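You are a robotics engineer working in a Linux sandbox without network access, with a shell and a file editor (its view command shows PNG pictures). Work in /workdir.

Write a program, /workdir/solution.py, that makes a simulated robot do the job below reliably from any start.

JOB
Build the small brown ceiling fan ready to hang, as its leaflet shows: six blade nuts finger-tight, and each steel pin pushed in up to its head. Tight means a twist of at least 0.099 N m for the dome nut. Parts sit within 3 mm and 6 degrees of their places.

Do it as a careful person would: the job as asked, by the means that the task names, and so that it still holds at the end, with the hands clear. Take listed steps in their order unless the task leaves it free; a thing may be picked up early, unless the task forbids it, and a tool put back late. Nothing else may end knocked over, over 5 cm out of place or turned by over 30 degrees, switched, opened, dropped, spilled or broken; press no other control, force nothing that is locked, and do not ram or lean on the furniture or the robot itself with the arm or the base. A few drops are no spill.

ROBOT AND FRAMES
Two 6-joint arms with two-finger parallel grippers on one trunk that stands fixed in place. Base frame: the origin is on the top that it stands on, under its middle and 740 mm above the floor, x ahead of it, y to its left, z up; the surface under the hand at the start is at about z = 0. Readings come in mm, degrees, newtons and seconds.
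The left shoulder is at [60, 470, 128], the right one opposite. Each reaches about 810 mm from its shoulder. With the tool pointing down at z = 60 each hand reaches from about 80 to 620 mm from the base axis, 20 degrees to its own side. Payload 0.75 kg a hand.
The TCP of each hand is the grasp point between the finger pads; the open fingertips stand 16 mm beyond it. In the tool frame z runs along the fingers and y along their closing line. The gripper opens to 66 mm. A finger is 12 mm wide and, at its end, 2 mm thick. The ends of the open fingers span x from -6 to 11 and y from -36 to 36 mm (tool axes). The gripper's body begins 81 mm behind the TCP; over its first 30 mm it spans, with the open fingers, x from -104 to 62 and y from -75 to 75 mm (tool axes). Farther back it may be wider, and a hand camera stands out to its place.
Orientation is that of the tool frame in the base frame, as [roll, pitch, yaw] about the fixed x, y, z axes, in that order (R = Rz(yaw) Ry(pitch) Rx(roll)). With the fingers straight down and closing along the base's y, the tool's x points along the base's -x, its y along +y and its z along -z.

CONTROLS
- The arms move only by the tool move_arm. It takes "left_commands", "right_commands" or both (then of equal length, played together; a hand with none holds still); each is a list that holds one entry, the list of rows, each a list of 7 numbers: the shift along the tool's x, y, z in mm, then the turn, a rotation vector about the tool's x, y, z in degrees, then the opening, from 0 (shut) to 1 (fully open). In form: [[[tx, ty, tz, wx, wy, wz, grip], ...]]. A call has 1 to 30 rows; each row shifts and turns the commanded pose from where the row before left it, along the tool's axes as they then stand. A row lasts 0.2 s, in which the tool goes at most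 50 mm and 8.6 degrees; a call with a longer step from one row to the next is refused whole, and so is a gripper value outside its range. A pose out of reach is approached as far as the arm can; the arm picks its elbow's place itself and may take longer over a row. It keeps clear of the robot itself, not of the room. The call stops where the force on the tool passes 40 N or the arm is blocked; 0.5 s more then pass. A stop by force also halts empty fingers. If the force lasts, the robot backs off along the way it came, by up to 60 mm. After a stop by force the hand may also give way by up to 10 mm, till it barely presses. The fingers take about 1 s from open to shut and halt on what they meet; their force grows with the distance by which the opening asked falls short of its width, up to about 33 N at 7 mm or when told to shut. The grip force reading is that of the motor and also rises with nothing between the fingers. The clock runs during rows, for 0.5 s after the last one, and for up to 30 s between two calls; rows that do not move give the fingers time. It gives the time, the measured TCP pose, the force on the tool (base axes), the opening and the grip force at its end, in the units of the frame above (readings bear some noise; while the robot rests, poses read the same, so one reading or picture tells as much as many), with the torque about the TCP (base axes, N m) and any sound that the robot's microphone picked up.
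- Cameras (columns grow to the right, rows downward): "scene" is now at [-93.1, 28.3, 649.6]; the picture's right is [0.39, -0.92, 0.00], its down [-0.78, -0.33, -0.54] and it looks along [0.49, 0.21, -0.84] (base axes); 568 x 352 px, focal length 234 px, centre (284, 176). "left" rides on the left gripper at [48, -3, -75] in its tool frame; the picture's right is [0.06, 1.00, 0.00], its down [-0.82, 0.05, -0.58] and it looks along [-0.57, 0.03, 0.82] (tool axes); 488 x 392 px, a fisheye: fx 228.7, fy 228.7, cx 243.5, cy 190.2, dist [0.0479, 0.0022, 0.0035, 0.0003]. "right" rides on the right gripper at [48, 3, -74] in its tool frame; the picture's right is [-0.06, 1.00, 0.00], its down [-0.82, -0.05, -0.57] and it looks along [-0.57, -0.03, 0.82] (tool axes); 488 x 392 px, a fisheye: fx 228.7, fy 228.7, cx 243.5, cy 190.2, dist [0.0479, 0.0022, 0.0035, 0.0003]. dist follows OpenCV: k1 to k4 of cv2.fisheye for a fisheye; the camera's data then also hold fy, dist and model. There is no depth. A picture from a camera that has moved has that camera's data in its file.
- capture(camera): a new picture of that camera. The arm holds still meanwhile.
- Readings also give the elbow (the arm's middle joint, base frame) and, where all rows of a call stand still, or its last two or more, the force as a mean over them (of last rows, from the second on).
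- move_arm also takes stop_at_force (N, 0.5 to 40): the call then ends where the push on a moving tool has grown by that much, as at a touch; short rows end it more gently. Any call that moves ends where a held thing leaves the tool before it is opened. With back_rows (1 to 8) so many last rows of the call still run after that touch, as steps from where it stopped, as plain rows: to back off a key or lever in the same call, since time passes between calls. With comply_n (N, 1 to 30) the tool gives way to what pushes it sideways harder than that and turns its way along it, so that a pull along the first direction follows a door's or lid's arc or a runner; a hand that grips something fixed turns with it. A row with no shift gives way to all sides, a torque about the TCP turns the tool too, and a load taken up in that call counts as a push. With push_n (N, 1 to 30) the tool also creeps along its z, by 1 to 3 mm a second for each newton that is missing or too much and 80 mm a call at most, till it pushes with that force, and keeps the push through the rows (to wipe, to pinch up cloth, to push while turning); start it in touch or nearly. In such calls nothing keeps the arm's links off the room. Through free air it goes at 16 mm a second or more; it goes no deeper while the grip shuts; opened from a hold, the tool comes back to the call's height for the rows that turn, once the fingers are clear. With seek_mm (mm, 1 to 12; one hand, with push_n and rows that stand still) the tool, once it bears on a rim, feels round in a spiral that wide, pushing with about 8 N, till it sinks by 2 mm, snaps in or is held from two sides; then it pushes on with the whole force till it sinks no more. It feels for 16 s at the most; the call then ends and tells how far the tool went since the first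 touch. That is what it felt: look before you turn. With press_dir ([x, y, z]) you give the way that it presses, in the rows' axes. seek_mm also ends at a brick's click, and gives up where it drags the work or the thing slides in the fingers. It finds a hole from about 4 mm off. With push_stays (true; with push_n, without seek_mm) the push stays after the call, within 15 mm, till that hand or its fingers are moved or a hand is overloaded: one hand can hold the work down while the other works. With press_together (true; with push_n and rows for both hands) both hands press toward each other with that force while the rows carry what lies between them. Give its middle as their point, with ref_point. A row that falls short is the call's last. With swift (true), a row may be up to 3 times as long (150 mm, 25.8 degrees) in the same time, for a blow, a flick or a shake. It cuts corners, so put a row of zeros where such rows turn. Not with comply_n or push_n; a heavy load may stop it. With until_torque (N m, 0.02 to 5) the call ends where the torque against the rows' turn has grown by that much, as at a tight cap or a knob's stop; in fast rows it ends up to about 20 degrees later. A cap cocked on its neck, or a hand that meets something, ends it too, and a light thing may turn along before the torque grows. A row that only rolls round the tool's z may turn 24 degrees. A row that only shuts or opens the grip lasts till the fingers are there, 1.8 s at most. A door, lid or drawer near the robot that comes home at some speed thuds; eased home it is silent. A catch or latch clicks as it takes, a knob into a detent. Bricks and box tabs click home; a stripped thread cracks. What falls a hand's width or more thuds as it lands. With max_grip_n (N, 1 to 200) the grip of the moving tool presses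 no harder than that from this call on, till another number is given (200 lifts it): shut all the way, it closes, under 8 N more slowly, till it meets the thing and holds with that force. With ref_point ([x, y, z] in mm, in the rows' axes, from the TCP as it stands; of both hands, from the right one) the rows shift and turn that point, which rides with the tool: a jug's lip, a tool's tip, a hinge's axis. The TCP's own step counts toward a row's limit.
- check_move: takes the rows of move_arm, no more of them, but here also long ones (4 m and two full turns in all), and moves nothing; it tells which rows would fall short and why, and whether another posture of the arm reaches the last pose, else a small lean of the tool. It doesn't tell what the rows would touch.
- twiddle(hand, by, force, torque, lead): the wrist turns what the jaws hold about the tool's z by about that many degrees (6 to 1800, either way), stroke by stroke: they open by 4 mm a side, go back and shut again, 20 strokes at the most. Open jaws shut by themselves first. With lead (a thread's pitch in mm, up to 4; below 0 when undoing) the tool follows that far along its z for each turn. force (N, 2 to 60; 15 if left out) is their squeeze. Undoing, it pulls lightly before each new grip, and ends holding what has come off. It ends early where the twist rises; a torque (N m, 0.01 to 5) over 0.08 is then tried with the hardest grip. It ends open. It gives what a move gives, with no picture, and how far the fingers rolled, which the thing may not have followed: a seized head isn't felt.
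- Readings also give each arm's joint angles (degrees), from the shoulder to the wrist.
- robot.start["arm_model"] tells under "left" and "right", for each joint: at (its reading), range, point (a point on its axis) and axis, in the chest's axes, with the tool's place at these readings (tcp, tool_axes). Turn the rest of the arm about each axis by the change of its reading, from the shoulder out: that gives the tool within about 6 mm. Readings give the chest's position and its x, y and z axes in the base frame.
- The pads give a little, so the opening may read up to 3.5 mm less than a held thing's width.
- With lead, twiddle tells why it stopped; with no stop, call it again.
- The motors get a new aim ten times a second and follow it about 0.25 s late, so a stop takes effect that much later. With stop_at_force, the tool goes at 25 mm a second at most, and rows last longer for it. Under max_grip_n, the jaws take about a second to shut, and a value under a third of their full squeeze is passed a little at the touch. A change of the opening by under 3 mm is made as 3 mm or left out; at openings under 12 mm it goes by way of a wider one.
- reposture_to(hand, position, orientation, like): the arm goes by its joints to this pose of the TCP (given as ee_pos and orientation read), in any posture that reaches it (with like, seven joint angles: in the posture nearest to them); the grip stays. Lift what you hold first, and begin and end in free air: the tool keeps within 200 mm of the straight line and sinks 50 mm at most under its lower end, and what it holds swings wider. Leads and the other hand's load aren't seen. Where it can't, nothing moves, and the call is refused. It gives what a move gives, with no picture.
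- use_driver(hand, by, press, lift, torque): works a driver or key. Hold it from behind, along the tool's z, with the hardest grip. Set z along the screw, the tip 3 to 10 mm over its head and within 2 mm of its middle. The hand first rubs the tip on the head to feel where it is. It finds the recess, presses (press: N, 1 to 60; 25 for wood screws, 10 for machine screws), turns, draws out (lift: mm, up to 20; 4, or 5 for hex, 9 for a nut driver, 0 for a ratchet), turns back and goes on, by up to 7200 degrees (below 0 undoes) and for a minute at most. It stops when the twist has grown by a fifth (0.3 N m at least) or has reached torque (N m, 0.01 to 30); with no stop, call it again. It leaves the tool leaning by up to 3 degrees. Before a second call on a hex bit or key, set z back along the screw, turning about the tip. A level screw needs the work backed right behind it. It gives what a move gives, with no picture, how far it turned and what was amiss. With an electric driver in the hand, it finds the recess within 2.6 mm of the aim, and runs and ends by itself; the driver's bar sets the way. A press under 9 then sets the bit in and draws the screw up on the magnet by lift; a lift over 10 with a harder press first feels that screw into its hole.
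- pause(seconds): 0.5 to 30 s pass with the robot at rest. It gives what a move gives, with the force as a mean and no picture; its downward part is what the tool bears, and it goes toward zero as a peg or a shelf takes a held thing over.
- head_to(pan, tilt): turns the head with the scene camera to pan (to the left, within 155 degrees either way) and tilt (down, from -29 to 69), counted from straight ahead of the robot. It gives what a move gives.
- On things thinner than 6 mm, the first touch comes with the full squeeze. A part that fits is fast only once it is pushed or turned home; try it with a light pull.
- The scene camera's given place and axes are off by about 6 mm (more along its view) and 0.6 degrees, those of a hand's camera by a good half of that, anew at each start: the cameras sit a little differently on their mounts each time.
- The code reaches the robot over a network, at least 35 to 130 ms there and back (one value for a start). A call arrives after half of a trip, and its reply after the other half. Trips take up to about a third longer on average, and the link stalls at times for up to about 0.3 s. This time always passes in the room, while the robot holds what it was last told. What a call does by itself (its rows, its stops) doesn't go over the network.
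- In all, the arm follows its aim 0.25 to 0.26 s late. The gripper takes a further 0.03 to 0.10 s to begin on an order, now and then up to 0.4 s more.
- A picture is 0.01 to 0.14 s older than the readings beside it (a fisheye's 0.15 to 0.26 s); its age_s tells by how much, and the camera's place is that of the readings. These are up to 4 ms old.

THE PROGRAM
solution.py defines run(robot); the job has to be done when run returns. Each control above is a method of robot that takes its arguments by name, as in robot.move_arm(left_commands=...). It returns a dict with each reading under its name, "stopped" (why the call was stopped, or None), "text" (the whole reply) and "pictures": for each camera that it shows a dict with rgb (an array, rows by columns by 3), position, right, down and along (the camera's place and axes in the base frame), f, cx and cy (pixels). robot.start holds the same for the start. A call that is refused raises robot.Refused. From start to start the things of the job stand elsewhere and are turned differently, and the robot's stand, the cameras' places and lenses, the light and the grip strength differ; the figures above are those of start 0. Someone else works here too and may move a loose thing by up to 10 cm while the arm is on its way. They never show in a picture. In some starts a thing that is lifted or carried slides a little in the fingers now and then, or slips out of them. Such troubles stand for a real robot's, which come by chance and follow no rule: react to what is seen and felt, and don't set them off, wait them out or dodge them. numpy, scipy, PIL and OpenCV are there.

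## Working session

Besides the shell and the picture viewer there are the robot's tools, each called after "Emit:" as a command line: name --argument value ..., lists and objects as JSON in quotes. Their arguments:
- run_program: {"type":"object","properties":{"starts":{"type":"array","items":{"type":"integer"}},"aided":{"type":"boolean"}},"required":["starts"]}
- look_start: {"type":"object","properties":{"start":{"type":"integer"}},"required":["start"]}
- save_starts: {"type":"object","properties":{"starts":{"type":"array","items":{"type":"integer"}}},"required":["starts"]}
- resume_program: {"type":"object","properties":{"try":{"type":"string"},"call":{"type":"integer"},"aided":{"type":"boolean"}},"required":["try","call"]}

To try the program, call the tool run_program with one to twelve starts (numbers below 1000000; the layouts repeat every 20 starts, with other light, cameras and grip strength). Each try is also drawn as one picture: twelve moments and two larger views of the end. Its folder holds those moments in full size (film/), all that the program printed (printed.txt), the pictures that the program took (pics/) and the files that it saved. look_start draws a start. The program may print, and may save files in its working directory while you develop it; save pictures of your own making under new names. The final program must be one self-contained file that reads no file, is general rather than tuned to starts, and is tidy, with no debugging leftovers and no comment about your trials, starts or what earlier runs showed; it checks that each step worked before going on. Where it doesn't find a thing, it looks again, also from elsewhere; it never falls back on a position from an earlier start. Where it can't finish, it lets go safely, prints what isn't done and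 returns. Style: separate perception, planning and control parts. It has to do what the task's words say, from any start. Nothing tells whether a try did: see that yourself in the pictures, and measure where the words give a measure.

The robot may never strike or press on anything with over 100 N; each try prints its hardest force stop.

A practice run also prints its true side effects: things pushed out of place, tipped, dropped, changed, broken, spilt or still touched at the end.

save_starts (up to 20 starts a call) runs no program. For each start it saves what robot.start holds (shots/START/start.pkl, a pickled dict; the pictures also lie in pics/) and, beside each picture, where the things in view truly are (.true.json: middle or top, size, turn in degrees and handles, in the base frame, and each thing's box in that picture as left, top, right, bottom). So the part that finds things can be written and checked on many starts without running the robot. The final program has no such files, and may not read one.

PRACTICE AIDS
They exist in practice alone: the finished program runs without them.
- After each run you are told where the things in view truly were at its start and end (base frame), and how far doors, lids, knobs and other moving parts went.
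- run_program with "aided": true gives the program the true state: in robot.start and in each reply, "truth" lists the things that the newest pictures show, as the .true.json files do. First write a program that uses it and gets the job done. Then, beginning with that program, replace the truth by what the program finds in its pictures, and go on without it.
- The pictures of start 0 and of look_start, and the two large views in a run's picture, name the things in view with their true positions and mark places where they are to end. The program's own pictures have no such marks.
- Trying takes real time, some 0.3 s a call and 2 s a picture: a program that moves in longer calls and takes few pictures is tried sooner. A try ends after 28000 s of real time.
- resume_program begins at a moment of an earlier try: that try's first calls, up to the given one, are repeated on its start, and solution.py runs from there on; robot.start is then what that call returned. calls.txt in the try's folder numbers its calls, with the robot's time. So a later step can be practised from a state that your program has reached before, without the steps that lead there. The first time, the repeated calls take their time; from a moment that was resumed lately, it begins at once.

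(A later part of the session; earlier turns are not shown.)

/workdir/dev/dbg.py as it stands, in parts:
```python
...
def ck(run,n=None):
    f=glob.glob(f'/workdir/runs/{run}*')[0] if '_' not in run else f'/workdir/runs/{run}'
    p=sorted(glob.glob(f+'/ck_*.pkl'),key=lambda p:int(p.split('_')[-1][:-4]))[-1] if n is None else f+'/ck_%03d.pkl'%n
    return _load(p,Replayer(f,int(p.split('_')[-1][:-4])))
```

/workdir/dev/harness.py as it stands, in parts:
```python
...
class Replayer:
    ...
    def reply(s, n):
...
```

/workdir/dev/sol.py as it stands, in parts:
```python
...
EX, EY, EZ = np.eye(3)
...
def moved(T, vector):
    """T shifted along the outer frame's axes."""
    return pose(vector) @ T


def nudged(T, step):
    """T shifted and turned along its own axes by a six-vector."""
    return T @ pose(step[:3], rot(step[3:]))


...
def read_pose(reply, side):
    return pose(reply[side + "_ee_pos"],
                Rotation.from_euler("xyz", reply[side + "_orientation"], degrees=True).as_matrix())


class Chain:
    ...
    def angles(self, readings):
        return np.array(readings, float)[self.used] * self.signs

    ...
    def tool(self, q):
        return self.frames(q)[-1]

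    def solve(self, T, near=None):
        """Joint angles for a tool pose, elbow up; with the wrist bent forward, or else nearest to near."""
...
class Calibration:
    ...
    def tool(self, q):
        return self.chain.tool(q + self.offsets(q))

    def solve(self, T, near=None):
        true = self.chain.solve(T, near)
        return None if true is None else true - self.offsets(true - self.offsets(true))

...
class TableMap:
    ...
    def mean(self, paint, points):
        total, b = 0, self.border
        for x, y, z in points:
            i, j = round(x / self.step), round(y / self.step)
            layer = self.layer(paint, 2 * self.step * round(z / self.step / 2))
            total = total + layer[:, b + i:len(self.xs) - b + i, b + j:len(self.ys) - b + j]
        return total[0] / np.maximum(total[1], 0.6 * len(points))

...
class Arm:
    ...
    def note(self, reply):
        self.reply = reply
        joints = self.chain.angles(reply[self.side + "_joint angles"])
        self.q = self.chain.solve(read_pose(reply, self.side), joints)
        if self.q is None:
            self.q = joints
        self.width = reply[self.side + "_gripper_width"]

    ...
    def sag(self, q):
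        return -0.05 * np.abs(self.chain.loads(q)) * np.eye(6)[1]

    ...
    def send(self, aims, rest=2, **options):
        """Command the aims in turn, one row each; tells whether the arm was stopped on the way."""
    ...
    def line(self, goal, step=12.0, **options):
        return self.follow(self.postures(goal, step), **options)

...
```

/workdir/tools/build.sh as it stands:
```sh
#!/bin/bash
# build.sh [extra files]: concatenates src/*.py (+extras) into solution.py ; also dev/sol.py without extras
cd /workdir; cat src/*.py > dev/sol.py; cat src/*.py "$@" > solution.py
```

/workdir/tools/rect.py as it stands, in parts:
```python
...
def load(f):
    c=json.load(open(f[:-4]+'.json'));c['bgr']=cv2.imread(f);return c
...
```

View /workdir/runs/011_start0/film.png

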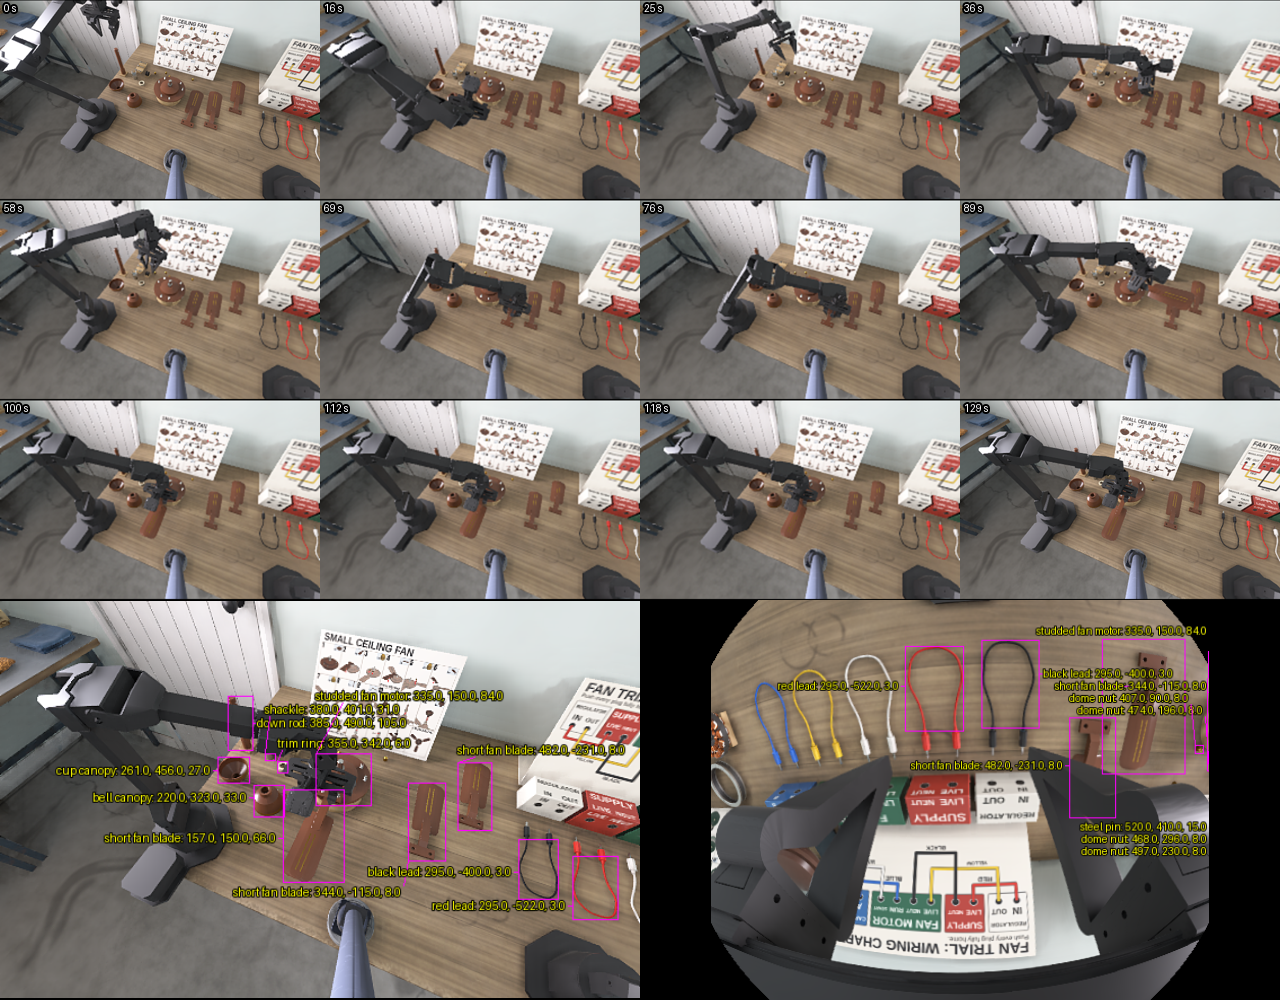

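```bash
cd /workdir && cat > tools/dbg.sh <<'E'
#!/bin/bash
# dbg.sh run : repack all dbg tiles of a run to view/a.png (optional first call, count)
python - "$@" <<'P'
import sys,glob,cv2,numpy as np
d=glob.glob('/workdir/runs/%s*'%sys.argv[1])[0]; skip=int(sys.argv[2]) if len(sys.argv)>2 else 0; n=int(sys.argv[3]) if len(sys.argv)>3 else 12
T=[]
for f in sorted(glob.glob(d+'/dbg_*.jpg'),key=lambda f:int(f.split('_')[-1][:-4])):
    M=cv2.imread(f)
    T+=[t for r in range(0,M.shape[0],520) for c in range(0,2000,500) for t in [M[r:r+520,c:c+500]] if t.mean()>2]
print(len(T),'tiles'); T=T[skip:][:n]; M=np.zeros((520*-(-len(T)//4),500*min(4,len(T)),3),np.uint8)
for k,t in enumerate(T): M[k//4*520:k//4*520+520,k%4*500:k%4*500+500]=t
cv2.imwrite('/workdir/view/a.png',M)
P
E
chmod +x tools/dbg.sh; tools/dbg.sh 011; python - <<'E'
import pickle,numpy as np
exec(open('/workdir/dev/dbg.py').read())
L=pickle.load(open('/workdir/runs/011_start0/log.pkl','rb'))
job=ck('011'); arm=job.left; ch=arm.chain
cmd=ch.tool(ck('010').left.aim); last=None
for n in range(25,69):
    name,k,r=L[n]
    if name!='move_arm': print(n,name); continue
    for row in k['left_commands'][0]: cmd=nudged(cmd,np.array(row[:6]))
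    j=ch.angles(r['left_joint angles']); q=ch.solve(read_pose(r,'left'),j); a=ch.solve(cmd,j)
    print(n,len(k['left_commands'][0]),'daim',(a-la) if last is not None else '','dq',(q-last) if last is not None else '','lag',a-q-arm.sag(q)); last=q; la=a
E
```

```text
7 tiles
25 8 daim  dq  lag [-0.12  0.22 -0.36 -0.35  0.14 -0.47]
26 14 daim [-22.39  39.67 -23.22   3.05 -19.37 -41.42] dq [-22.35  40.06 -23.6    3.04 -18.83 -41.69] lag [-0.16  0.08  0.02 -0.34 -0.4  -0.2 ]
27 capture
28 6 daim [-0.29  1.72  3.96 -0.58 -4.68  0.69] dq [-0.24  1.39  3.72 -0.33 -4.84  0.3 ] lag [-0.21  0.41  0.27 -0.59 -0.24  0.18]
29 4 daim [ 0.   -0.    0.   -0.   -0.49  0.08] dq [-0.03  0.53 -0.18 -0.05  0.01 -0.01] lag [-0.18 -0.11  0.44 -0.53 -0.74  0.27]
30 4 daim [ 0.01 -0.93  0.01  0.45  0.2  -0.  ] dq [-0.03 -0.01 -0.02  0.44  0.17  0.23] lag [-0.14 -1.04  0.47 -0.52 -0.71  0.04]
31 4 daim [-0.    0.01 -0.   -0.5  -0.44 -0.43] dq [ 0.07 -0.1   0.14 -0.61 -0.77 -0.05] lag [-0.21 -0.93  0.33 -0.4  -0.39 -0.34]
32 4 daim [ 0.   -0.07  0.    0.59  0.48  0.11] dq [ 0.01 -0.03 -0.02  0.37  0.32 -0.11] lag [-0.21 -0.97  0.35 -0.18 -0.24 -0.12]
33 4 daim [-0.    0.01 -0.   -0.43 -0.46  0.  ] dq [-0.07 -0.02 -0.05  0.09  0.02 -0.2 ] lag [-0.15 -0.94  0.4  -0.7  -0.72  0.08]
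34 6 daim [ 0.28  2.33  0.37  0.05 -1.42  0.3 ] dq [-0.06  1.12  0.16  0.05 -1.64 -0.07] lag [ 0.19  0.27  0.61 -0.69 -0.5   0.44]
35 4 daim [-0.    0.    0.08  0.58  0.71 -0.  ] dq [ 0.15  0.1   0.21 -0.08  0.2   0.58] lag [ 0.04  0.18  0.49 -0.03  0.01 -0.14]
36 4 daim [ 0.   -0.   -1.13 -0.68  0.39 -0.23] dq [-0.01  0.07 -0.64  0.04  0.65 -0.33] lag [ 0.06  0.1  -0.   -0.75 -0.26 -0.05]
37 4 daim [-0.    0.28 -0.    0.03  0.14 -0.  ] dq [ 0.04  0.29 -0.23 -0.48  0.38  0.1 ] lag [ 0.02  0.09  0.23 -0.25 -0.5  -0.16]
38 4 daim [ 0.   -0.   -0.3   0.49  0.1  -0.01] dq [ 0.04 -0.02  0.04  0.43 -0.33 -0.11] lag [-0.02  0.11 -0.12 -0.18 -0.08 -0.05]
39 4 daim [-0.    0.    0.03 -0.67  0.4   0.49] dq [-0.02  0.02 -0.22 -0.43  0.73  0.13] lag [-0.    0.09  0.13 -0.43 -0.41  0.3 ]
40 1 daim [ 0.  0.  0.  0.  0. -0.] dq [-0.01  0.   -0.01  0.02  0.01  0.29] lag [ 0.    0.09  0.14 -0.45 -0.42  0.01]
41 11 daim [ 0.03 -4.   -3.64  0.01  6.63 -0.01] dq [ 0.08 -2.19 -3.62 -0.01  6.62  0.1 ] lag [-0.04 -1.72  0.12 -0.43 -0.41 -0.1 ]
42 capture
43 17 daim [  5.05 -31.51  23.57  -2.05 -19.85 109.6 ] dq [  5.06 -32.18  23.45  -2.34 -19.78 109.75] lag [-0.05 -1.24  0.25 -0.13 -0.48 -0.25]
44 16 daim [-2.1  -1.63 16.54  3.35 12.08 71.84] dq [-1.8  -1.87 16.4   3.44 11.56 71.6 ] lag [-0.36 -1.05  0.38 -0.22  0.04 -0.01]
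45 capture
46 5 daim [ 0.97 -0.67  3.15 -1.88 -4.6   1.39] dq [ 0.65 -0.6   3.12 -1.66 -4.28  1.57] lag [-0.04 -1.12  0.41 -0.43 -0.28 -0.19]
47 4 daim [ 0.   -0.05  0.    0.45  0.   -0.67] dq [ 0.06 -0.02  0.    0.39  0.04 -0.48] lag [-0.1  -1.14  0.4  -0.38 -0.32 -0.37]
48 4 daim [ 0.   -0.03  0.   -0.68 -0.    0.7 ] dq [-0.03 -0.17  0.22 -0.5  -0.25  0.16] lag [-0.07 -1.01  0.19 -0.56 -0.06  0.17]
49 4 daim [-0.    0.   -0.    0.54 -0.    0.35] dq [ 0.04  0.03 -0.11  0.39  0.11  0.19] lag [-0.11 -1.04  0.3  -0.42 -0.17  0.33]
50 4 daim [ 0.   -0.    0.   -0.58  0.    0.07] dq [-0.07 -0.04  0.02 -0.48  0.04  0.11] lag [-0.03 -1.    0.28 -0.51 -0.22  0.3 ]
51 4 daim [-0.    0.   -0.    0.7  -0.    0.04] dq [ 0.02  0.01 -0.02  0.39  0.04  0.28] lag [-0.06 -1.    0.29 -0.2  -0.26  0.06]
52 capture
53 4 daim [-0.    1.1  -0.   -0.   -0.19 -0.58] dq [ 0.01  0.28  0.04  0.01 -0.1  -0.19] lag [-0.07 -0.18  0.25 -0.21 -0.35 -0.33]
54 4 daim [ 0.   -1.24  0.01 -0.48 -0.01 -0.  ] dq [-0.01 -0.29  0.05  0.04 -0.13 -0.42] lag [-0.06 -1.13  0.21 -0.73 -0.23  0.09]
55 4 daim [-0.    0.   -0.   -0.02 -0.    0.09] dq [-0.01 -0.02 -0.01  0.    0.04 -0.02] lag [-0.04 -1.11  0.22 -0.75 -0.26  0.19]
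56 4 daim [-0.    0.   -0.    0.03  0.    0.01] dq [ 0.03 -0.06  0.06 -0.05 -0.08  0.05] lag [-0.07 -1.05  0.16 -0.67 -0.18  0.15]
57 4 daim [-0.    0.   -0.   -0.02  0.23  0.3 ] dq [ 0.02 -0.08 -0.02 -0.05  0.02  0.14] lag [-0.09 -0.97  0.19 -0.63  0.03  0.31]
58 capture
59 4 daim [-0.01  1.06 -0.01 -0.   -0.47  0.17] dq [-0.04  0.08  0.    0.04 -0.21  0.25] lag [-0.06  0.01  0.18 -0.67 -0.22  0.23]
60 4 daim [-0.    0.15 -0.    0.    0.63 -0.  ] dq [-0.04 -0.    0.09 -0.27  0.29  0.16] lag [-0.01  0.16  0.09 -0.39  0.12  0.08]
61 4 daim [ 0.   -0.09  0.    0.56 -0.    0.21] dq [ 0.    0.09 -0.06  0.5   0.18  0.12] lag [-0.02 -0.02  0.15 -0.32 -0.06  0.17]
62 4 daim [-0.    0.09 -0.   -0.51 -0.36 -0.77] dq [ 0.02  0.01  0.01 -0.44 -0.15 -0.41] lag [-0.04  0.05  0.14 -0.39 -0.27 -0.19]
63 4 daim [ 0.   -0.    0.    0.53 -0.07 -0.  ] dq [ 0.04  0.04 -0.06  0.43 -0.09 -0.03] lag [-0.08  0.01  0.2  -0.29 -0.26 -0.17]
64 5 daim [-0.01  0.61  0.59 -0.62 -0.69 -0.06] dq [-0.01  0.1   0.65 -0.16 -1.02 -0.43] lag [-0.08  0.52  0.15 -0.74  0.07  0.21]
65 6 daim [-0.01  0.47  0.65 -0.01 -1.13  0.34] dq [ 0.02  0.66  0.54 -0.12 -1.14  0.69] lag [-0.1   0.33  0.25 -0.63  0.09 -0.15]
66 6 daim [-0.01  0.49  0.63 -0.01 -1.13 -0.3 ] dq [ 0.08  0.47  0.51 -0.11 -0.94  0.15] lag [-0.19  0.35  0.37 -0.54 -0.1  -0.6 ]
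67 6 daim [-0.3   0.34  0.4   0.32 -0.75  0.01] dq [-0.1   0.28  0.48  0.24 -0.78  0.01] lag [-0.38  0.41  0.29 -0.46 -0.07 -0.6 ]
68 capture
```

View /workdir/view/a.png

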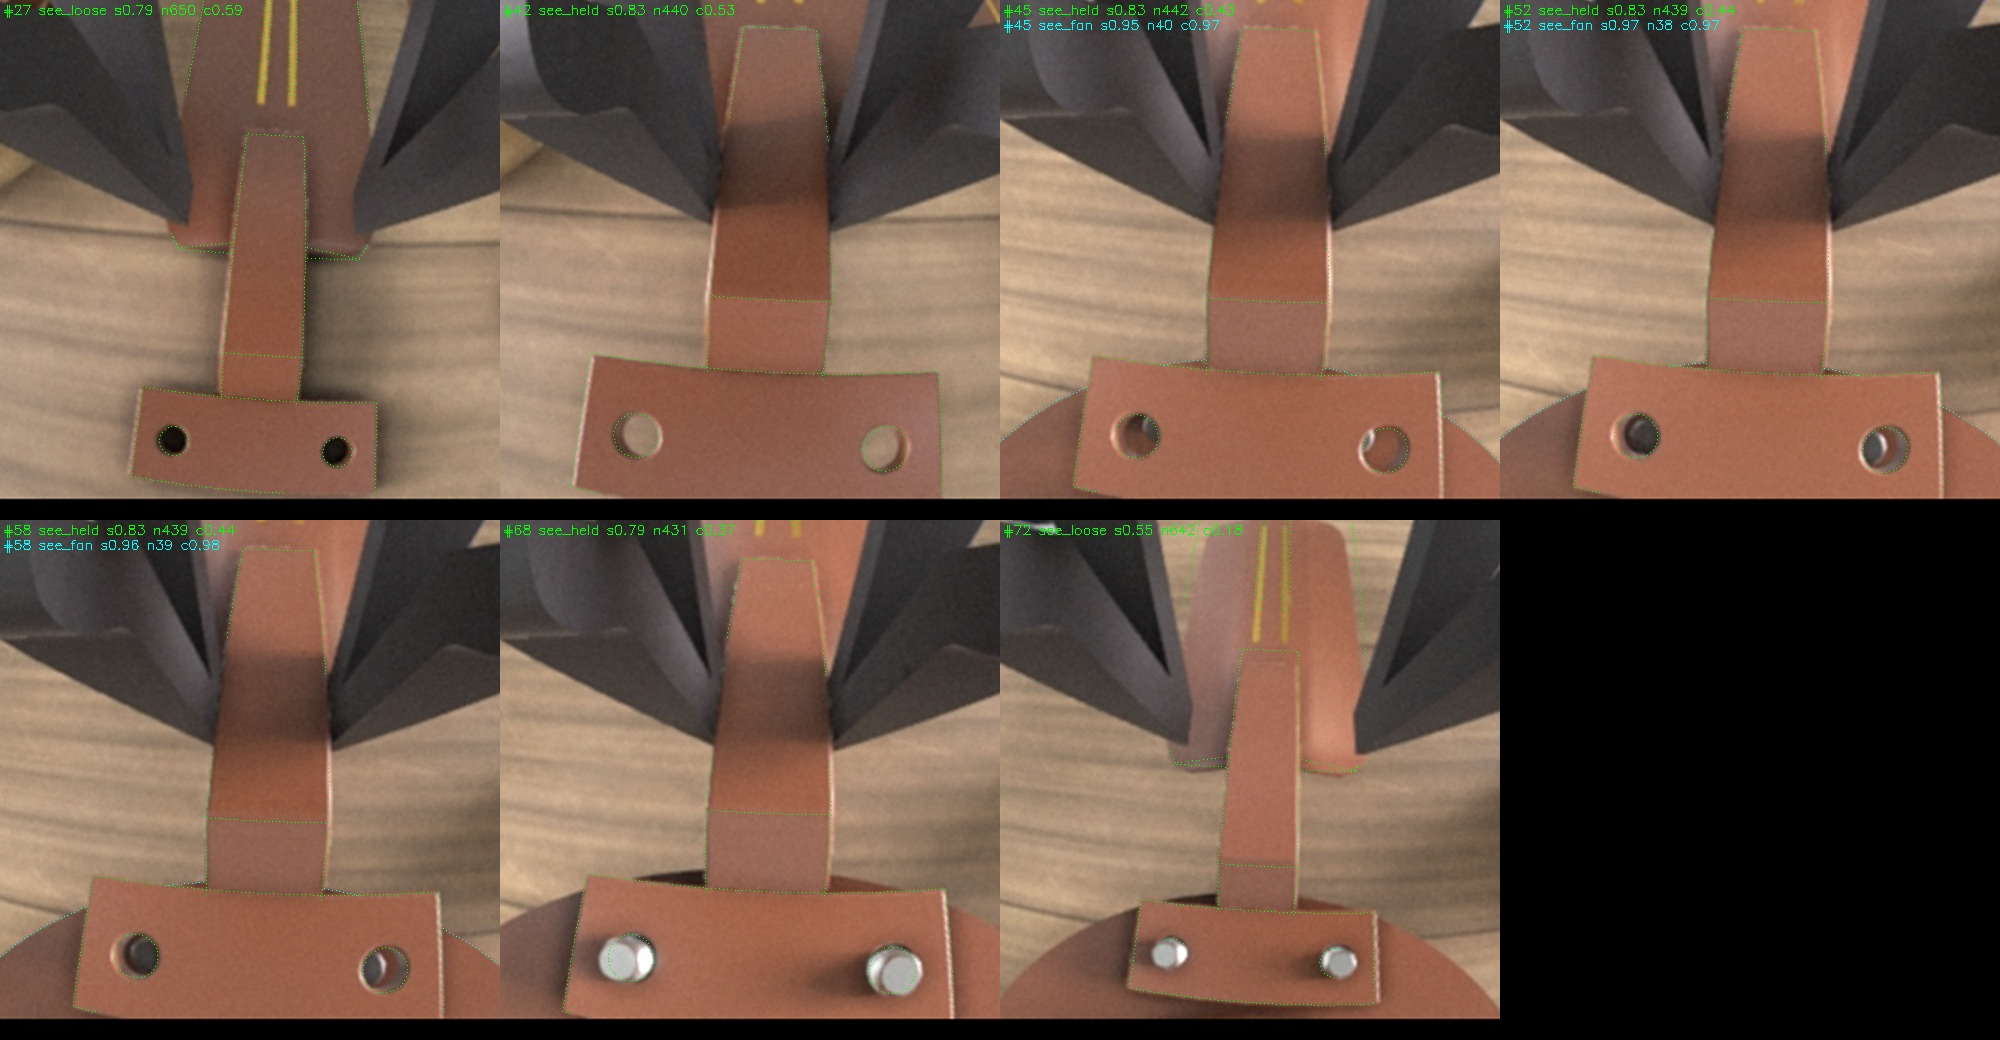

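```bash
cd /workdir && cat > dev/x1.py <<'E'
RESUME = ('011_start0', 72)
def experiment(R, job):
    arm=job.left
    arm.line(moved(arm.tool,40*EZ))
    def step(d,rest,text=''):
        q=arm.q.copy(); arm.send([arm.aim+np.array(d,float)] if np.any(d) else [],rest=rest)
        print(text,rest,'d',np.array(d,float),'dq',arm.q-q,'lag',arm.aim-arm.q, 'joints',np.array(arm.reply['left_joint angles']))
    Z=[0]*6
    for r in (1,1,1,1,4,4,4,10,10): step(Z,r,'still')
    q=arm.q.copy(); arm.note(R.pause(seconds=2)); print('pause',arm.q-q)
    for sgn in (1,-1):
        for k in range(12): step(sgn*np.array([.1,.2,.15,.1,.1,.1]),0,'all')
        for k in range(2): step(Z,1,'still')
    for sgn in (1,-1):
        for k in range(10): step(sgn*np.array([0,0,0,0,.12,0]),0,'j5')
    for sgn in (1,-1):
        for k in range(8): step(sgn*np.array([0,.3,0,0,0,0]),0,'j2')
E
tools/build.sh dev/harness.py dev/x1.py
```

```text
(no output)
```

Emit:
resume_program --try "011_start0" --call 72 --aided true

```text
start 0: the program ran to its end; ended at 201 s after 75 calls; force stops 0; side effects: none; picture: runs/012_start0/film.png
truly, at the start (base frame, mm): short fan blade middle [310.0, -4.0, 8.0], turned -1.0 degrees; short fan blade middle [344.0, -115.0, 8.0], turned 2.0 degrees; short fan blade middle [482.0, -231.0, 8.0], turned -1.0 degrees; down rod middle [385.0, 490.0, 105.0], turned -90.0 degrees; steel pin middle [440.0, 410.0, 15.0], turned -177.0 degrees; bell canopy middle [220.0, 323.0, 33.0], turned -90.0 degrees; trim ring middle [355.0, 342.0, 6.0], turned -76.0 degrees; cup canopy middle [261.0, 456.0, 27.0], turned -79.0 degrees; shackle middle [380.0, 401.0, 31.0], turned -59.0 degrees; steel pin middle [480.0, 410.0, 15.0], turned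 -3.0 degrees; rubber reel middle [430.0, 335.0, 23.0], turned 0.0 degrees; steel pin middle [520.0, 410.0, 15.0], turned -177.0 degrees; dome nut middle [393.0, 209.0, 8.0], turned -83.0 degrees; dome nut middle [468.0, 296.0, 8.0], turned -92.0 degrees; dome nut middle [497.0, 230.0, 8.0], turned -88.0 degrees; dome nut middle [474.0, 196.0, 8.0], turned -126.0 degrees
truly, at the end (base frame, mm): short fan blade middle [157.0, 150.0, 66.0], turned 180.0 degrees; short fan blade middle [344.0, -115.0, 8.0], turned 2.0 degrees; short fan blade middle [482.0, -231.0, 8.0], turned -1.0 degrees; down rod middle [385.0, 490.0, 105.0], turned -90.0 degrees; bell canopy middle [220.0, 323.0, 33.0], turned -90.0 degrees; trim ring middle [355.0, 342.0, 6.0], turned -76.0 degrees; cup canopy middle [261.0, 456.0, 27.0], turned -79.0 degrees; shackle middle [380.0, 401.0, 31.0], turned -59.0 degrees; steel pin middle [520.0, 410.0, 15.0], turned -177.0 degrees; dome nut middle [468.0, 296.0, 8.0], turned -92.0 degrees; dome nut middle [497.0, 230.0, 8.0], turned -88.0 degrees; dome nut middle [474.0, 196.0, 8.0], turned -126.0 degrees; dome nut middle [407.0, 90.0, 8.0], turned -67.0 degrees; studded fan motor middle [335.0, 150.0, 84.0], turned -90.0 degrees; red lead middle [295.0, -522.0, 3.0]; black lead middle [295.0, -400.0, 3.0]
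.3 0.  0.  0.  0. ] dq [-0.05  0.13 -0.01  0.05 -0.03 -0.06] lag [ 0.17  0.23  0.2   0.04 -0.2   0.04] joints [  62.8   -2.5    0.   102.2    1.1   79.2 -119.6]
j2 0 d [0.  0.3 0.  0.  0.  0. ] dq [0.01 0.4  0.03 0.02 0.01 0.01] lag [ 0.16  0.13  0.17  0.02 -0.21  0.03] joints [  62.8   -2.1    0.   102.2    1.1   79.2 -119.6]
j2 0 d [0.  0.3 0.  0.  0.  0. ] dq [ 0.    0.15 -0.04  0.01  0.11 -0.  ] lag [ 0.16  0.28  0.21  0.01 -0.32  0.03] joints [  62.9   -2.     0.   102.2    1.1   79.2 -119.6]
j2 0 d [0.  0.3 0.  0.  0.  0. ] dq [-0.03  0.51  0.02  0.02 -0.09 -0.03] lag [ 0.19  0.07  0.19 -0.02 -0.24  0.06] joints [  62.9   -1.5    0.   102.2    1.1   79.2 -119.5]
j2 0 d [0.  0.3 0.  0.  0.  0. ] dq [ 0.02  0.15 -0.06 -0.04  0.05  0.03] lag [ 0.17  0.22  0.25  0.02 -0.28  0.03] joints [  62.9   -1.3    0.   102.1    1.1   79.2 -119.5]
j2 0 d [0.  0.3 0.  0.  0.  0. ] dq [-0.05  0.46  0.07 -0.29 -0.02  0.02] lag [ 0.22  0.06  0.18  0.32 -0.26  0.01] joints [  62.9   -0.8    0.   102.1    1.4   79.3 -119.6]
j2 0 d [-0.  -0.3 -0.  -0.  -0.  -0. ] dq [0. 0. 0. 0. 0. 0.] lag [ 0.22 -0.24  0.18  0.32 -0.26  0.01] joints [  62.9   -0.8    0.   102.1    1.4   79.3 -119.6]
j2 0 d [-0.  -0.3 -0.  -0.  -0.  -0. ] dq [ 0.07  0.07 -0.08 -0.04  0.15  0.07] lag [ 0.15 -0.61  0.26  0.35 -0.41 -0.06] joints [  62.8   -0.8    0.   102.1    1.4   79.3 -119.7]
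j2 0 d [-0.  -0.3 -0.  -0.  -0.  -0. ] dq [-0.02 -0.09  0.09  0.04 -0.13 -0.03] lag [ 0.17 -0.82  0.18  0.32 -0.28 -0.03] joints [  62.8   -0.8    0.   102.1    1.4   79.3 -119.7]
j2 0 d [-0.  -0.3 -0.  -0.  -0.  -0. ] dq [ 0.01 -0.21 -0.1  -0.01  0.09  0.  ] lag [ 0.17 -0.91  0.28  0.33 -0.37 -0.03] joints [  62.8   -1.1    0.   102.1    1.4   79.3 -119.7]
j2 0 d [-0.  -0.3 -0.  -0.  -0.  -0. ] dq [ 0.04 -0.09  0.02 -0.05 -0.02  0.04] lag [ 0.13 -1.13  0.26  0.38 -0.35 -0.07] joints [  62.8   -1.2    0.   102.1    1.4   79.3 -119.7]
j2 0 d [-0.  -0.3 -0.  -0.  -0.  -0. ] dq [ 0.02 -0.33 -0.   -0.01  0.11  0.02] lag [ 0.11 -1.1   0.26  0.39 -0.45 -0.09] joints [  62.8   -1.5    0.   102.1    1.4   79.4 -119.7]
j2 0 d [-0.  -0.3 -0.  -0.  -0.  -0. ] dq [-0.03 -0.34  0.05  0.25 -0.08 -0.18] lag [ 0.14 -1.06  0.21  0.13 -0.37  0.09] joints [  62.8   -1.8    0.   102.1    1.2   79.4 -119.6]
j2 0 d [-0.  -0.3 -0.  -0.  -0.  -0. ] dq [-0.02 -0.26 -0.04 -0.01  0.08 -0.03] lag [ 0.17 -1.1   0.25  0.14 -0.45  0.12] joints [  62.8   -2.1    0.   102.1    1.2   79.4 -119.6]
calls 147 t 200.9 cpu 1 {'move_arm': 54, 'pause': 2}
```

```bash
cd /workdir; cat runs/012_start0/printed.txt | cut -c1-220
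```

```text
still 1 d [0. 0. 0. 0. 0. 0.] dq [ 0.04 -0.06  0.01 -0.05 -0.04  0.05] lag [ 0.06 -0.76 -0.43  0.21  0.2  -0.21] joints [  62.7   -2.4    0.   102.7    1.3   78.9 -119.8]
still 1 d [0. 0. 0. 0. 0. 0.] dq [-0.01  0.01 -0.05  0.    0.04 -0.01] lag [ 0.07 -0.77 -0.38  0.21  0.16 -0.2 ] joints [  62.7   -2.4    0.   102.7    1.3   78.9 -119.8]
still 1 d [0. 0. 0. 0. 0. 0.] dq [-0.01 -0.02 -0.05  0.    0.07 -0.02] lag [ 0.08 -0.75 -0.33  0.21  0.08 -0.19] joints [  62.7   -2.4    0.   102.6    1.3   78.9 -119.8]
still 1 d [0. 0. 0. 0. 0. 0.] dq [ 0.01  0.   -0.04 -0.    0.04  0.01] lag [ 0.07 -0.75 -0.29  0.21  0.04 -0.2 ] joints [  62.7   -2.4    0.   102.6    1.3   78.9 -119.8]
still 4 d [0. 0. 0. 0. 0. 0.] dq [ 0.01 -0.04 -0.06 -0.05  0.02 -0.08] lag [ 0.06 -0.71 -0.22  0.26  0.03 -0.12] joints [  62.7   -2.5    0.   102.6    1.3   78.9 -119.7]
still 4 d [0. 0. 0. 0. 0. 0.] dq [-0.06 -0.03 -0.03  0.09  0.   -0.07] lag [ 0.11 -0.68 -0.19  0.17  0.02 -0.05] joints [  62.8   -2.5    0.   102.5    1.3   78.9 -119.7]
still 4 d [0. 0. 0. 0. 0. 0.] dq [ 0.01 -0.06 -0.01 -0.05 -0.02  0.01] lag [ 0.11 -0.62 -0.19  0.22  0.04 -0.06] joints [  62.8   -2.5    0.   102.5    1.3   78.9 -119.7]
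still 10 d [0. 0. 0. 0. 0. 0.] dq [-0.01  0.   -0.1   0.    0.1  -0.01] lag [ 0.12 -0.62 -0.09  0.22 -0.05 -0.05] joints [  62.8   -2.6    0.   102.5    1.3   79.  -119.7]
still 10 d [0. 0. 0. 0. 0. 0.] dq [-0.03 -0.08  0.04  0.04 -0.09 -0.04] lag [ 0.15 -0.54 -0.13  0.18  0.04 -0.02] joints [  62.8   -2.6    0.   102.4    1.3   79.  -119.7]
pause [-0.01  0.01 -0.07  0.    0.06 -0.01]
all 0 d [0.1  0.2  0.15 0.1  0.1  0.1 ] dq [-0.01 -0.03  0.01  0.    0.01 -0.01] lag [ 0.26 -0.32  0.08  0.28  0.06  0.1 ] joints [  62.8   -2.7    0.   102.4    1.3   79.  -119.7]
all 0 d [0.1  0.2  0.15 0.1  0.1  0.1 ] dq [ 0.07 -0.03 -0.03  0.01  0.28  0.06] lag [ 0.29 -0.09  0.25  0.37 -0.12  0.14] joints [  62.8   -2.7    0.   102.4    1.3   79.3 -119.7]
all 0 d [0.1  0.2  0.15 0.1  0.1  0.1 ] dq [ 0.2   0.02  0.05 -0.   -0.07  0.2 ] lag [0.19 0.09 0.35 0.47 0.05 0.03] joints [  62.6   -2.6    0.   102.4    1.2   79.3 -119.9]
all 0 d [0.1  0.2  0.15 0.1  0.1  0.1 ] dq [0.16 0.01 0.11 0.24 0.09 0.12] lag [0.13 0.27 0.39 0.33 0.07 0.01] joints [  62.4   -2.6    0.   102.5    1.    79.4 -120.1]
all 0 d [0.1  0.2  0.15 0.1  0.1  0.1 ] dq [ 0.    0.45  0.23  0.24  0.34 -0.03] lag [ 0.23  0.03  0.31  0.19 -0.17  0.15] joints [  62.4   -2.2    0.   102.7    0.8   79.7 -119.9]
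all 0 d [0.1  0.2  0.15 0.1  0.1  0.1 ] dq [-0.01  0.06  0.15 -0.08  0.07  0.  ] lag [ 0.34  0.17  0.31  0.37 -0.14  0.25] joints [  62.4   -2.2    0.   102.9    0.8   79.7 -119.9]
all 0 d [0.1  0.2  0.15 0.1  0.1  0.1 ] dq [ 0.14  0.17 -0.01  0.1   0.01  0.02] lag [ 0.31  0.2   0.46  0.37 -0.04  0.33] joints [  62.2   -2.     0.   103.     0.8   79.7 -120.1]
all 0 d [0.1  0.2  0.15 0.1  0.1  0.1 ] dq [ 0.21  0.4   0.13 -0.08  0.33  0.24] lag [ 0.2  -0.    0.49  0.55 -0.27  0.19] joints [  62.1   -1.6    0.   103.1    0.8   80.  -120.2]
all 0 d [0.1  0.2  0.15 0.1  0.1  0.1 ] dq [-0.02  0.04  0.15  0.48  0.01  0.19] lag [ 0.32  0.16  0.49  0.17 -0.18  0.1 ] joints [  62.1   -1.6    0.   103.2    0.4   80.  -120.5]
all 0 d [0.1  0.2  0.15 0.1  0.1  0.1 ] dq [ 0.05  0.07  0.27 -0.02  0.01  0.06] lag [ 0.37  0.28  0.36  0.29 -0.1   0.14] joints [  62.1   -1.5    0.   103.5    0.4   80.1 -120.5]
all 0 d [0.1  0.2  0.15 0.1  0.1  0.1 ] dq [ 0.17  0.28  0.07 -0.    0.01  0.38] lag [ 0.3   0.2   0.45  0.4  -0.01 -0.14] joints [  61.9   -1.2    0.   103.5    0.3   80.1 -120.8]
all 0 d [0.1  0.2  0.15 0.1  0.1  0.1 ] dq [0.15 0.44 0.13 0.08 0.32 0.15] lag [ 0.26 -0.04  0.46  0.42 -0.23 -0.19] joints [  61.7   -0.8    0.   103.7    0.3   80.5 -121. ]
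still 1 d [0. 0. 0. 0. 0. 0.] dq [ 0.06  0.02 -0.   -0.08  0.03  0.08] lag [ 0.2  -0.06  0.47  0.5  -0.26 -0.26] joints [  61.7   -0.8    0.   103.7    0.3   80.5 -121. ]
still 1 d [0. 0. 0. 0. 0. 0.] dq [-0.03  0.05 -0.06  0.04  0.09 -0.13] lag [ 0.23 -0.12  0.53  0.46 -0.35 -0.13] joints [  61.7   -0.8    0.   103.7    0.3   80.5 -121. ]
all 0 d [-0.1  -0.2  -0.15 -0.1  -0.1  -0.1 ] dq [ 0.01 -0.01  0.03  0.   -0.02  0.01] lag [ 0.12 -0.3   0.34  0.36 -0.43 -0.24] joints [  61.7   -0.8    0.   103.7    0.3   80.5 -121. ]
all 0 d [-0.1  -0.2  -0.15 -0.1  -0.1  -0.1 ] dq [-0.02 -0.01  0.01 -0.02 -0.22 -0.02] lag [ 0.03 -0.49  0.19  0.28 -0.31 -0.32] joints [  61.7   -0.8    0.   103.7    0.4   80.3 -121. ]
all 0 d [-0.1  -0.2  -0.15 -0.1  -0.1  -0.1 ] dq [ 0.01 -0.14  0.11 -0.05 -0.05  0.02] lag [-0.07 -0.55 -0.07  0.23 -0.36 -0.44] joints [  61.7   -0.8    0.   103.7    0.4   80.3 -121. ]
all 0 d [-0.1  -0.2  -0.15 -0.1  -0.1  -0.1 ] dq [-0.14  0.07 -0.12 -0.14  0.02 -0.01] lag [-0.03 -0.82 -0.1   0.27 -0.48 -0.53] joints [  61.9   -0.8    0.   103.7    0.5   80.3 -120.9]
all 0 d [-0.1  -0.2  -0.15 -0.1  -0.1  -0.1 ] dq [-0.05 -0.01 -0.08 -0.09 -0.23 -0.44] lag [-0.08 -1.01 -0.17  0.26 -0.36 -0.19] joints [  61.9   -0.8    0.   103.6    0.6   80.  -120.5]
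all 0 d [-0.1  -0.2  -0.15 -0.1  -0.1  -0.1 ] dq [-0.16 -0.26 -0.09 -0.12 -0.04 -0.14] lag [-0.03 -0.95 -0.23  0.29 -0.41 -0.14] joints [  62.1   -1.1    0.   103.5    0.7   80.  -120.3]
all 0 d [-0.1  -0.2  -0.15 -0.1  -0.1  -0.1 ] dq [-0.08 -0.09 -0.31 -0.03 -0.04 -0.08] lag [-0.05 -1.05 -0.07  0.22 -0.47 -0.16] joints [  62.1   -1.1    0.   103.1    0.8   80.  -120.3]
all 0 d [-0.1  -0.2  -0.15 -0.1  -0.1  -0.1 ] dq [-0.13 -0.2  -0.14 -0.07  0.03 -0.12] lag [-0.02 -1.05 -0.08  0.19 -0.6  -0.14] joints [  62.2   -1.3    0.   103.     0.9   80.  -120.2]
all 0 d [-0.1  -0.2  -0.15 -0.1  -0.1  -0.1 ] dq [-0.09 -0.57 -0.02 -0.11 -0.39 -0.08] lag [-0.04 -0.68 -0.21  0.19 -0.31 -0.16] joints [  62.3   -1.9    0.   103.     1.    79.6 -120.1]
all 0 d [-0.1  -0.2  -0.15 -0.1  -0.1  -0.1 ] dq [-0.09  0.04 -0.36 -0.07  0.01 -0.18] lag [-0.05 -0.92  0.01  0.16 -0.42 -0.08] joints [  62.4   -1.9    0.   102.7    1.    79.6 -119.9]
all 0 d [-0.1  -0.2  -0.15 -0.1  -0.1  -0.1 ] dq [-0.14 -0.28  0.04 -0.03 -0.2  -0.14] lag [-0.   -0.84 -0.18  0.08 -0.31 -0.04] joints [  62.6   -2.1    0.   102.6    1.    79.4 -119.8]
all 0 d [-0.1  -0.2  -0.15 -0.1  -0.1  -0.1 ] dq [-0.1  -0.13 -0.2  -0.06  0.01 -0.09] lag [-0.   -0.91 -0.13  0.04 -0.43 -0.04] joints [  62.6   -2.3    0.   102.5    1.1   79.4 -119.7]
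still 1 d [0. 0. 0. 0. 0. 0.] dq [-0.03 -0.08  0.05  0.04 -0.11 -0.04] lag [ 0.03 -0.83 -0.19  0.01 -0.32 -0.  ] joints [  62.7   -2.3    0.   102.5    1.1   79.3 -119.7]
still 1 d [0. 0. 0. 0. 0. 0.] dq [-0.    0.03 -0.09  0.    0.06 -0.  ] lag [ 0.03 -0.86 -0.09  0.01 -0.38 -0.  ] joints [  62.7   -2.3    0.   102.5    1.1   79.3 -119.7]
j5 0 d [0.   0.   0.   0.   0.12 0.  ] dq [ 0.01  0.01 -0.03 -0.    0.02  0.01] lag [ 0.01 -0.87 -0.07  0.01 -0.28 -0.02] joints [  62.7   -2.3    0.   102.4    1.1   79.3 -119.7]
j5 0 d [0.   0.   0.   0.   0.12 0.  ] dq [ 0.02 -0.05  0.02 -0.05 -0.06  0.03] lag [-0.01 -0.82 -0.08  0.06 -0.11 -0.05] joints [  62.7   -2.4    0.   102.4    1.1   79.3 -119.7]
j5 0 d [0.   0.   0.   0.   0.12 0.  ] dq [-0.02 -0.02 -0.08  0.05  0.18  0.07] lag [ 0.01 -0.81 -0.    0.01 -0.17 -0.12] joints [  62.7   -2.4    0.   102.3    1.1   79.6 -119.7]
j5 0 d [0.   0.   0.   0.   0.12 0.  ] dq [ 0.01  0.   -0.04  0.    0.04  0.01] lag [-0.   -0.81  0.04  0.01 -0.09 -0.13] joints [  62.7   -2.4    0.   102.3    1.1   79.6 -119.7]
j5 0 d [0.   0.   0.   0.   0.12 0.  ] dq [-0.01 -0.01 -0.01  0.    0.02 -0.02] lag [ 0.01 -0.8   0.04  0.01  0.01 -0.12] joints [  62.7   -2.4    0.   102.3    1.1   79.6 -119.7]
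j5 0 d [0.   0.   0.   0.   0.12 0.  ] dq [ 0.   -0.   -0.02  0.    0.02 -0.  ] lag [ 0.01 -0.79  0.06  0.01  0.12 -0.11] joints [  62.7   -2.4    0.   102.3    1.1   79.6 -119.7]
j5 0 d [0.   0.   0.   0.   0.12 0.  ] dq [-0.06 -0.06 -0.03 -0.02  0.45 -0.16] lag [ 0.07 -0.73  0.09  0.03 -0.21  0.05] joints [  62.8   -2.5    0.   102.3    1.1   80.  -119.6]
j5 0 d [0.   0.   0.   0.   0.12 0.  ] dq [ 0.01 -0.02  0.    0.    0.02  0.01] lag [ 0.07 -0.71  0.09  0.03 -0.11  0.04] joints [  62.8   -2.5    0.   102.3    1.1   80.1 -119.6]
j5 0 d [0.   0.   0.   0.   0.12 0.  ] dq [-0.01 -0.01 -0.02  0.    0.04 -0.02] lag [ 0.08 -0.7   0.11  0.03 -0.02  0.06] joints [  62.8   -2.5    0.   102.2    1.1   80.1 -119.6]
j5 0 d [0.   0.   0.   0.   0.12 0.  ] dq [ 0.01 -0.02  0.    0.    0.02  0.01] lag [ 0.07 -0.68  0.1   0.03  0.08  0.05] joints [  62.8   -2.5    0.   102.2    1.1   80.1 -119.6]
j5 0 d [-0.   -0.   -0.   -0.   -0.12 -0.  ] dq [-0.01 -0.03  0.01  0.    0.01 -0.01] lag [ 0.08 -0.65  0.09  0.03 -0.05  0.06] joints [  62.8   -2.5    0.   102.2    1.1   80.1 -119.6]
j5 0 d [-0.   -0.   -0.   -0.   -0.12 -0.  ] dq [ 0.02  0.01 -0.01 -0.    0.    0.12] lag [ 0.07 -0.66  0.1   0.03 -0.18 -0.06] joints [  62.8   -2.5    0.   102.2    1.1   80.1 -119.6]
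j5 0 d [-0.   -0.   -0.   -0.   -0.12 -0.  ] dq [ 0.   -0.   -0.02  0.    0.02 -0.  ] lag [ 0.07 -0.66  0.12  0.03 -0.32 -0.06] joints [  62.8   -2.6    0.   102.2    1.1   80.1 -119.6]
j5 0 d [-0.   -0.   -0.   -0.   -0.12 -0.  ] dq [-0.01 -0.03  0.01  0.    0.01 -0.01] lag [ 0.07 -0.63  0.1   0.03 -0.45 -0.05] joints [  62.8   -2.6    0.   102.2    1.1   80.2 -119.6]
j5 0 d [-0.   -0.   -0.   -0.   -0.12 -0.  ] dq [-0.02 -0.02 -0.03 -0.01 -0.17 -0.01] lag [ 0.09 -0.61  0.14  0.04 -0.4  -0.03] joints [  62.8   -2.6    0.   102.2    1.1   80.  -119.6]
j5 0 d [-0.   -0.   -0.   -0.   -0.12 -0.  ] dq [ 0.   -0.   -0.02  0.    0.02 -0.  ] lag [ 0.09 -0.61  0.15  0.04 -0.54 -0.03] joints [  62.8   -2.6    0.   102.2    1.1   79.9 -119.6]
j5 0 d [-0.   -0.   -0.   -0.   -0.12 -0.  ] dq [ 0.01 -0.06  0.06 -0.01 -0.22  0.01] lag [ 0.09 -0.54  0.1   0.05 -0.45 -0.04] joints [  62.8   -2.6    0.   102.2    1.1   79.8 -119.6]
j5 0 d [-0.   -0.   -0.   -0.   -0.12 -0.  ] dq [-0.01  0.01 -0.03  0.    0.02 -0.01] lag [ 0.09 -0.56  0.13  0.05 -0.59 -0.04] joints [  62.8   -2.6    0.   102.2    1.1   79.8 -119.6]
j5 0 d [-0.   -0.   -0.   -0.   -0.12 -0.  ] dq [-0.03  0.02 -0.06  0.    0.04 -0.03] lag [ 0.12 -0.57  0.19  0.05 -0.75 -0.  ] joints [  62.8   -2.6    0.   102.2    1.1   79.8 -119.6]
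j5 0 d [-0.   -0.   -0.   -0.   -0.12 -0.  ] dq [ 0.    0.02 -0.03 -0.02 -0.43  0.01] lag [ 0.12 -0.59  0.22  0.08 -0.44 -0.01] joints [  62.8   -2.6    0.   102.2    1.1   79.3 -119.6]
j2 0 d [0.  0.3 0.  0.  0.  0. ] dq [-0.02 -0.05  0.04  0.04 -0.13 -0.03] lag [ 0.14 -0.24  0.19  0.04 -0.31  0.01] joints [  62.8   -2.6    0.   102.2    1.1   79.3 -119.6]
j2 0 d [0.  0.3 0.  0.  0.  0. ] dq [ 0.02  0.   -0.   -0.05 -0.09  0.03] lag [ 0.12  0.06  0.19  0.09 -0.22 -0.02] joints [  62.8   -2.6    0.   102.2    1.1   79.2 -119.6]
j2 0 d [0.  0.3 0.  0.  0.  0. ] dq [-0.05  0.13 -0.01  0.05 -0.03 -0.06] lag [ 0.17  0.23  0.2   0.04 -0.2   0.04] joints [  62.8   -2.5    0.   102.2    1.1   79.2 -119.6]
j2 0 d [0.  0.3 0.  0.  0.  0. ] dq [0.01 0.4  0.03 0.02 0.01 0.01] lag [ 0.16  0.13  0.17  0.02 -0.21  0.03] joints [  62.8   -2.1    0.   102.2    1.1   79.2 -119.6]
j2 0 d [0.  0.3 0.  0.  0.  0. ] dq [ 0.    0.15 -0.04  0.01  0.11 -0.  ] lag [ 0.16  0.28  0.21  0.01 -0.32  0.03] joints [  62.9   -2.     0.   102.2    1.1   79.2 -119.6]
j2 0 d [0.  0.3 0.  0.  0.  0. ] dq [-0.03  0.51  0.02  0.02 -0.09 -0.03] lag [ 0.19  0.07  0.19 -0.02 -0.24  0.06] joints [  62.9   -1.5    0.   102.2    1.1   79.2 -119.5]
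j2 0 d [0.  0.3 0.  0.  0.  0. ] dq [ 0.02  0.15 -0.06 -0.04  0.05  0.03] lag [ 0.17  0.22  0.25  0.02 -0.28  0.03] joints [  62.9   -1.3    0.   102.1    1.1   79.2 -119.5]
j2 0 d [0.  0.3 0.  0.  0.  0. ] dq [-0.05  0.46  0.07 -0.29 -0.02  0.02] lag [ 0.22  0.06  0.18  0.32 -0.26  0.01] joints [  62.9   -0.8    0.   102.1    1.4   79.3 -119.6]
j2 0 d [-0.  -0.3 -0.  -0.  -0.  -0. ] dq [0. 0. 0. 0. 0. 0.] lag [ 0.22 -0.24  0.18  0.32 -0.26  0.01] joints [  62.9   -0.8    0.   102.1    1.4   79.3 -119.6]
j2 0 d [-0.  -0.3 -0.  -0.  -0.  -0. ] dq [ 0.07  0.07 -0.08 -0.04  0.15  0.07] lag [ 0.15 -0.61  0.26  0.35 -0.41 -0.06] joints [  62.8   -0.8    0.   102.1    1.4   79.3 -119.7]
j2 0 d [-0.  -0.3 -0.  -0.  -0.  -0. ] dq [-0.02 -0.09  0.09  0.04 -0.13 -0.03] lag [ 0.17 -0.82  0.18  0.32 -0.28 -0.03] joints [  62.8   -0.8    0.   102.1    1.4   79.3 -119.7]
j2 0 d [-0.  -0.3 -0.  -0.  -0.  -0. ] dq [ 0.01 -0.21 -0.1  -0.01  0.09  0.  ] lag [ 0.17 -0.91  0.28  0.33 -0.37 -0.03] joints [  62.8   -1.1    0.   102.1    1.4   79.3 -119.7]
j2 0 d [-0.  -0.3 -0.  -0.  -0.  -0. ] dq [ 0.04 -0.09  0.02 -0.05 -0.02  0.04] lag [ 0.13 -1.13  0.26  0.38 -0.35 -0.07] joints [  62.8   -1.2    0.   102.1    1.4   79.3 -119.7]
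j2 0 d [-0.  -0.3 -0.  -0.  -0.  -0. ] dq [ 0.02 -0.33 -0.   -0.01  0.11  0.02] lag [ 0.11 -1.1   0.26  0.39 -0.45 -0.09] joints [  62.8   -1.5    0.   102.1    1.4   79.4 -119.7]
j2 0 d [-0.  -0.3 -0.  -0.  -0.  -0. ] dq [-0.03 -0.34  0.05  0.25 -0.08 -0.18] lag [ 0.14 -1.06  0.21  0.13 -0.37  0.09] joints [  62.8   -1.8    0.   102.1    1.2   79.4 -119.6]
j2 0 d [-0.  -0.3 -0.  -0.  -0.  -0. ] dq [-0.02 -0.26 -0.04 -0.01  0.08 -0.03] lag [ 0.17 -1.1   0.25  0.14 -0.45  0.12] joints [  62.8   -2.1    0.   102.1    1.2   79.4 -119.6]
calls 147 t 200.9 cpu 1 {'move_arm': 54, 'pause': 2}
```

```bash
cd /workdir && cat > dev/x1.py <<'E'
RESUME = ('011_start0', 72)
def experiment(R, job):
    arm=job.left
    arm.line(moved(arm.tool,40*EZ))
    A=arm.aim.copy()
    for name,d,prof in (('a',np.array([.8,1.5,1.1,1.1,1.1,1.1]),[1,0]),('b',np.array([.8,1.5,1.1,1.1,1.1,1.1]),[1,1,0]),('c',np.array([1,2.,1.5,1.5,1.5,1.5]),[1,1,.5,0]),('d',-np.array([.8,1.5,1.1,1.1,1.1,1.1]),[1,1,0])):
        lags=[]
        for k in range(10):
            a=A+0.07*k*np.array([1,1,1,1,1,1])
            arm.send([a-d*p for p in prof],rest=0); lags.append(a-arm.q)
            print(name,k,lags[-1])
        print(name,'mean',np.mean(lags,0),'sd',np.std(lags,0))
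        q=arm.q.copy(); arm.note(R.pause(seconds=1)); print('pause',arm.q-q)
E
tools/build.sh dev/harness.py dev/x1.py
```

```text
(no output)
```

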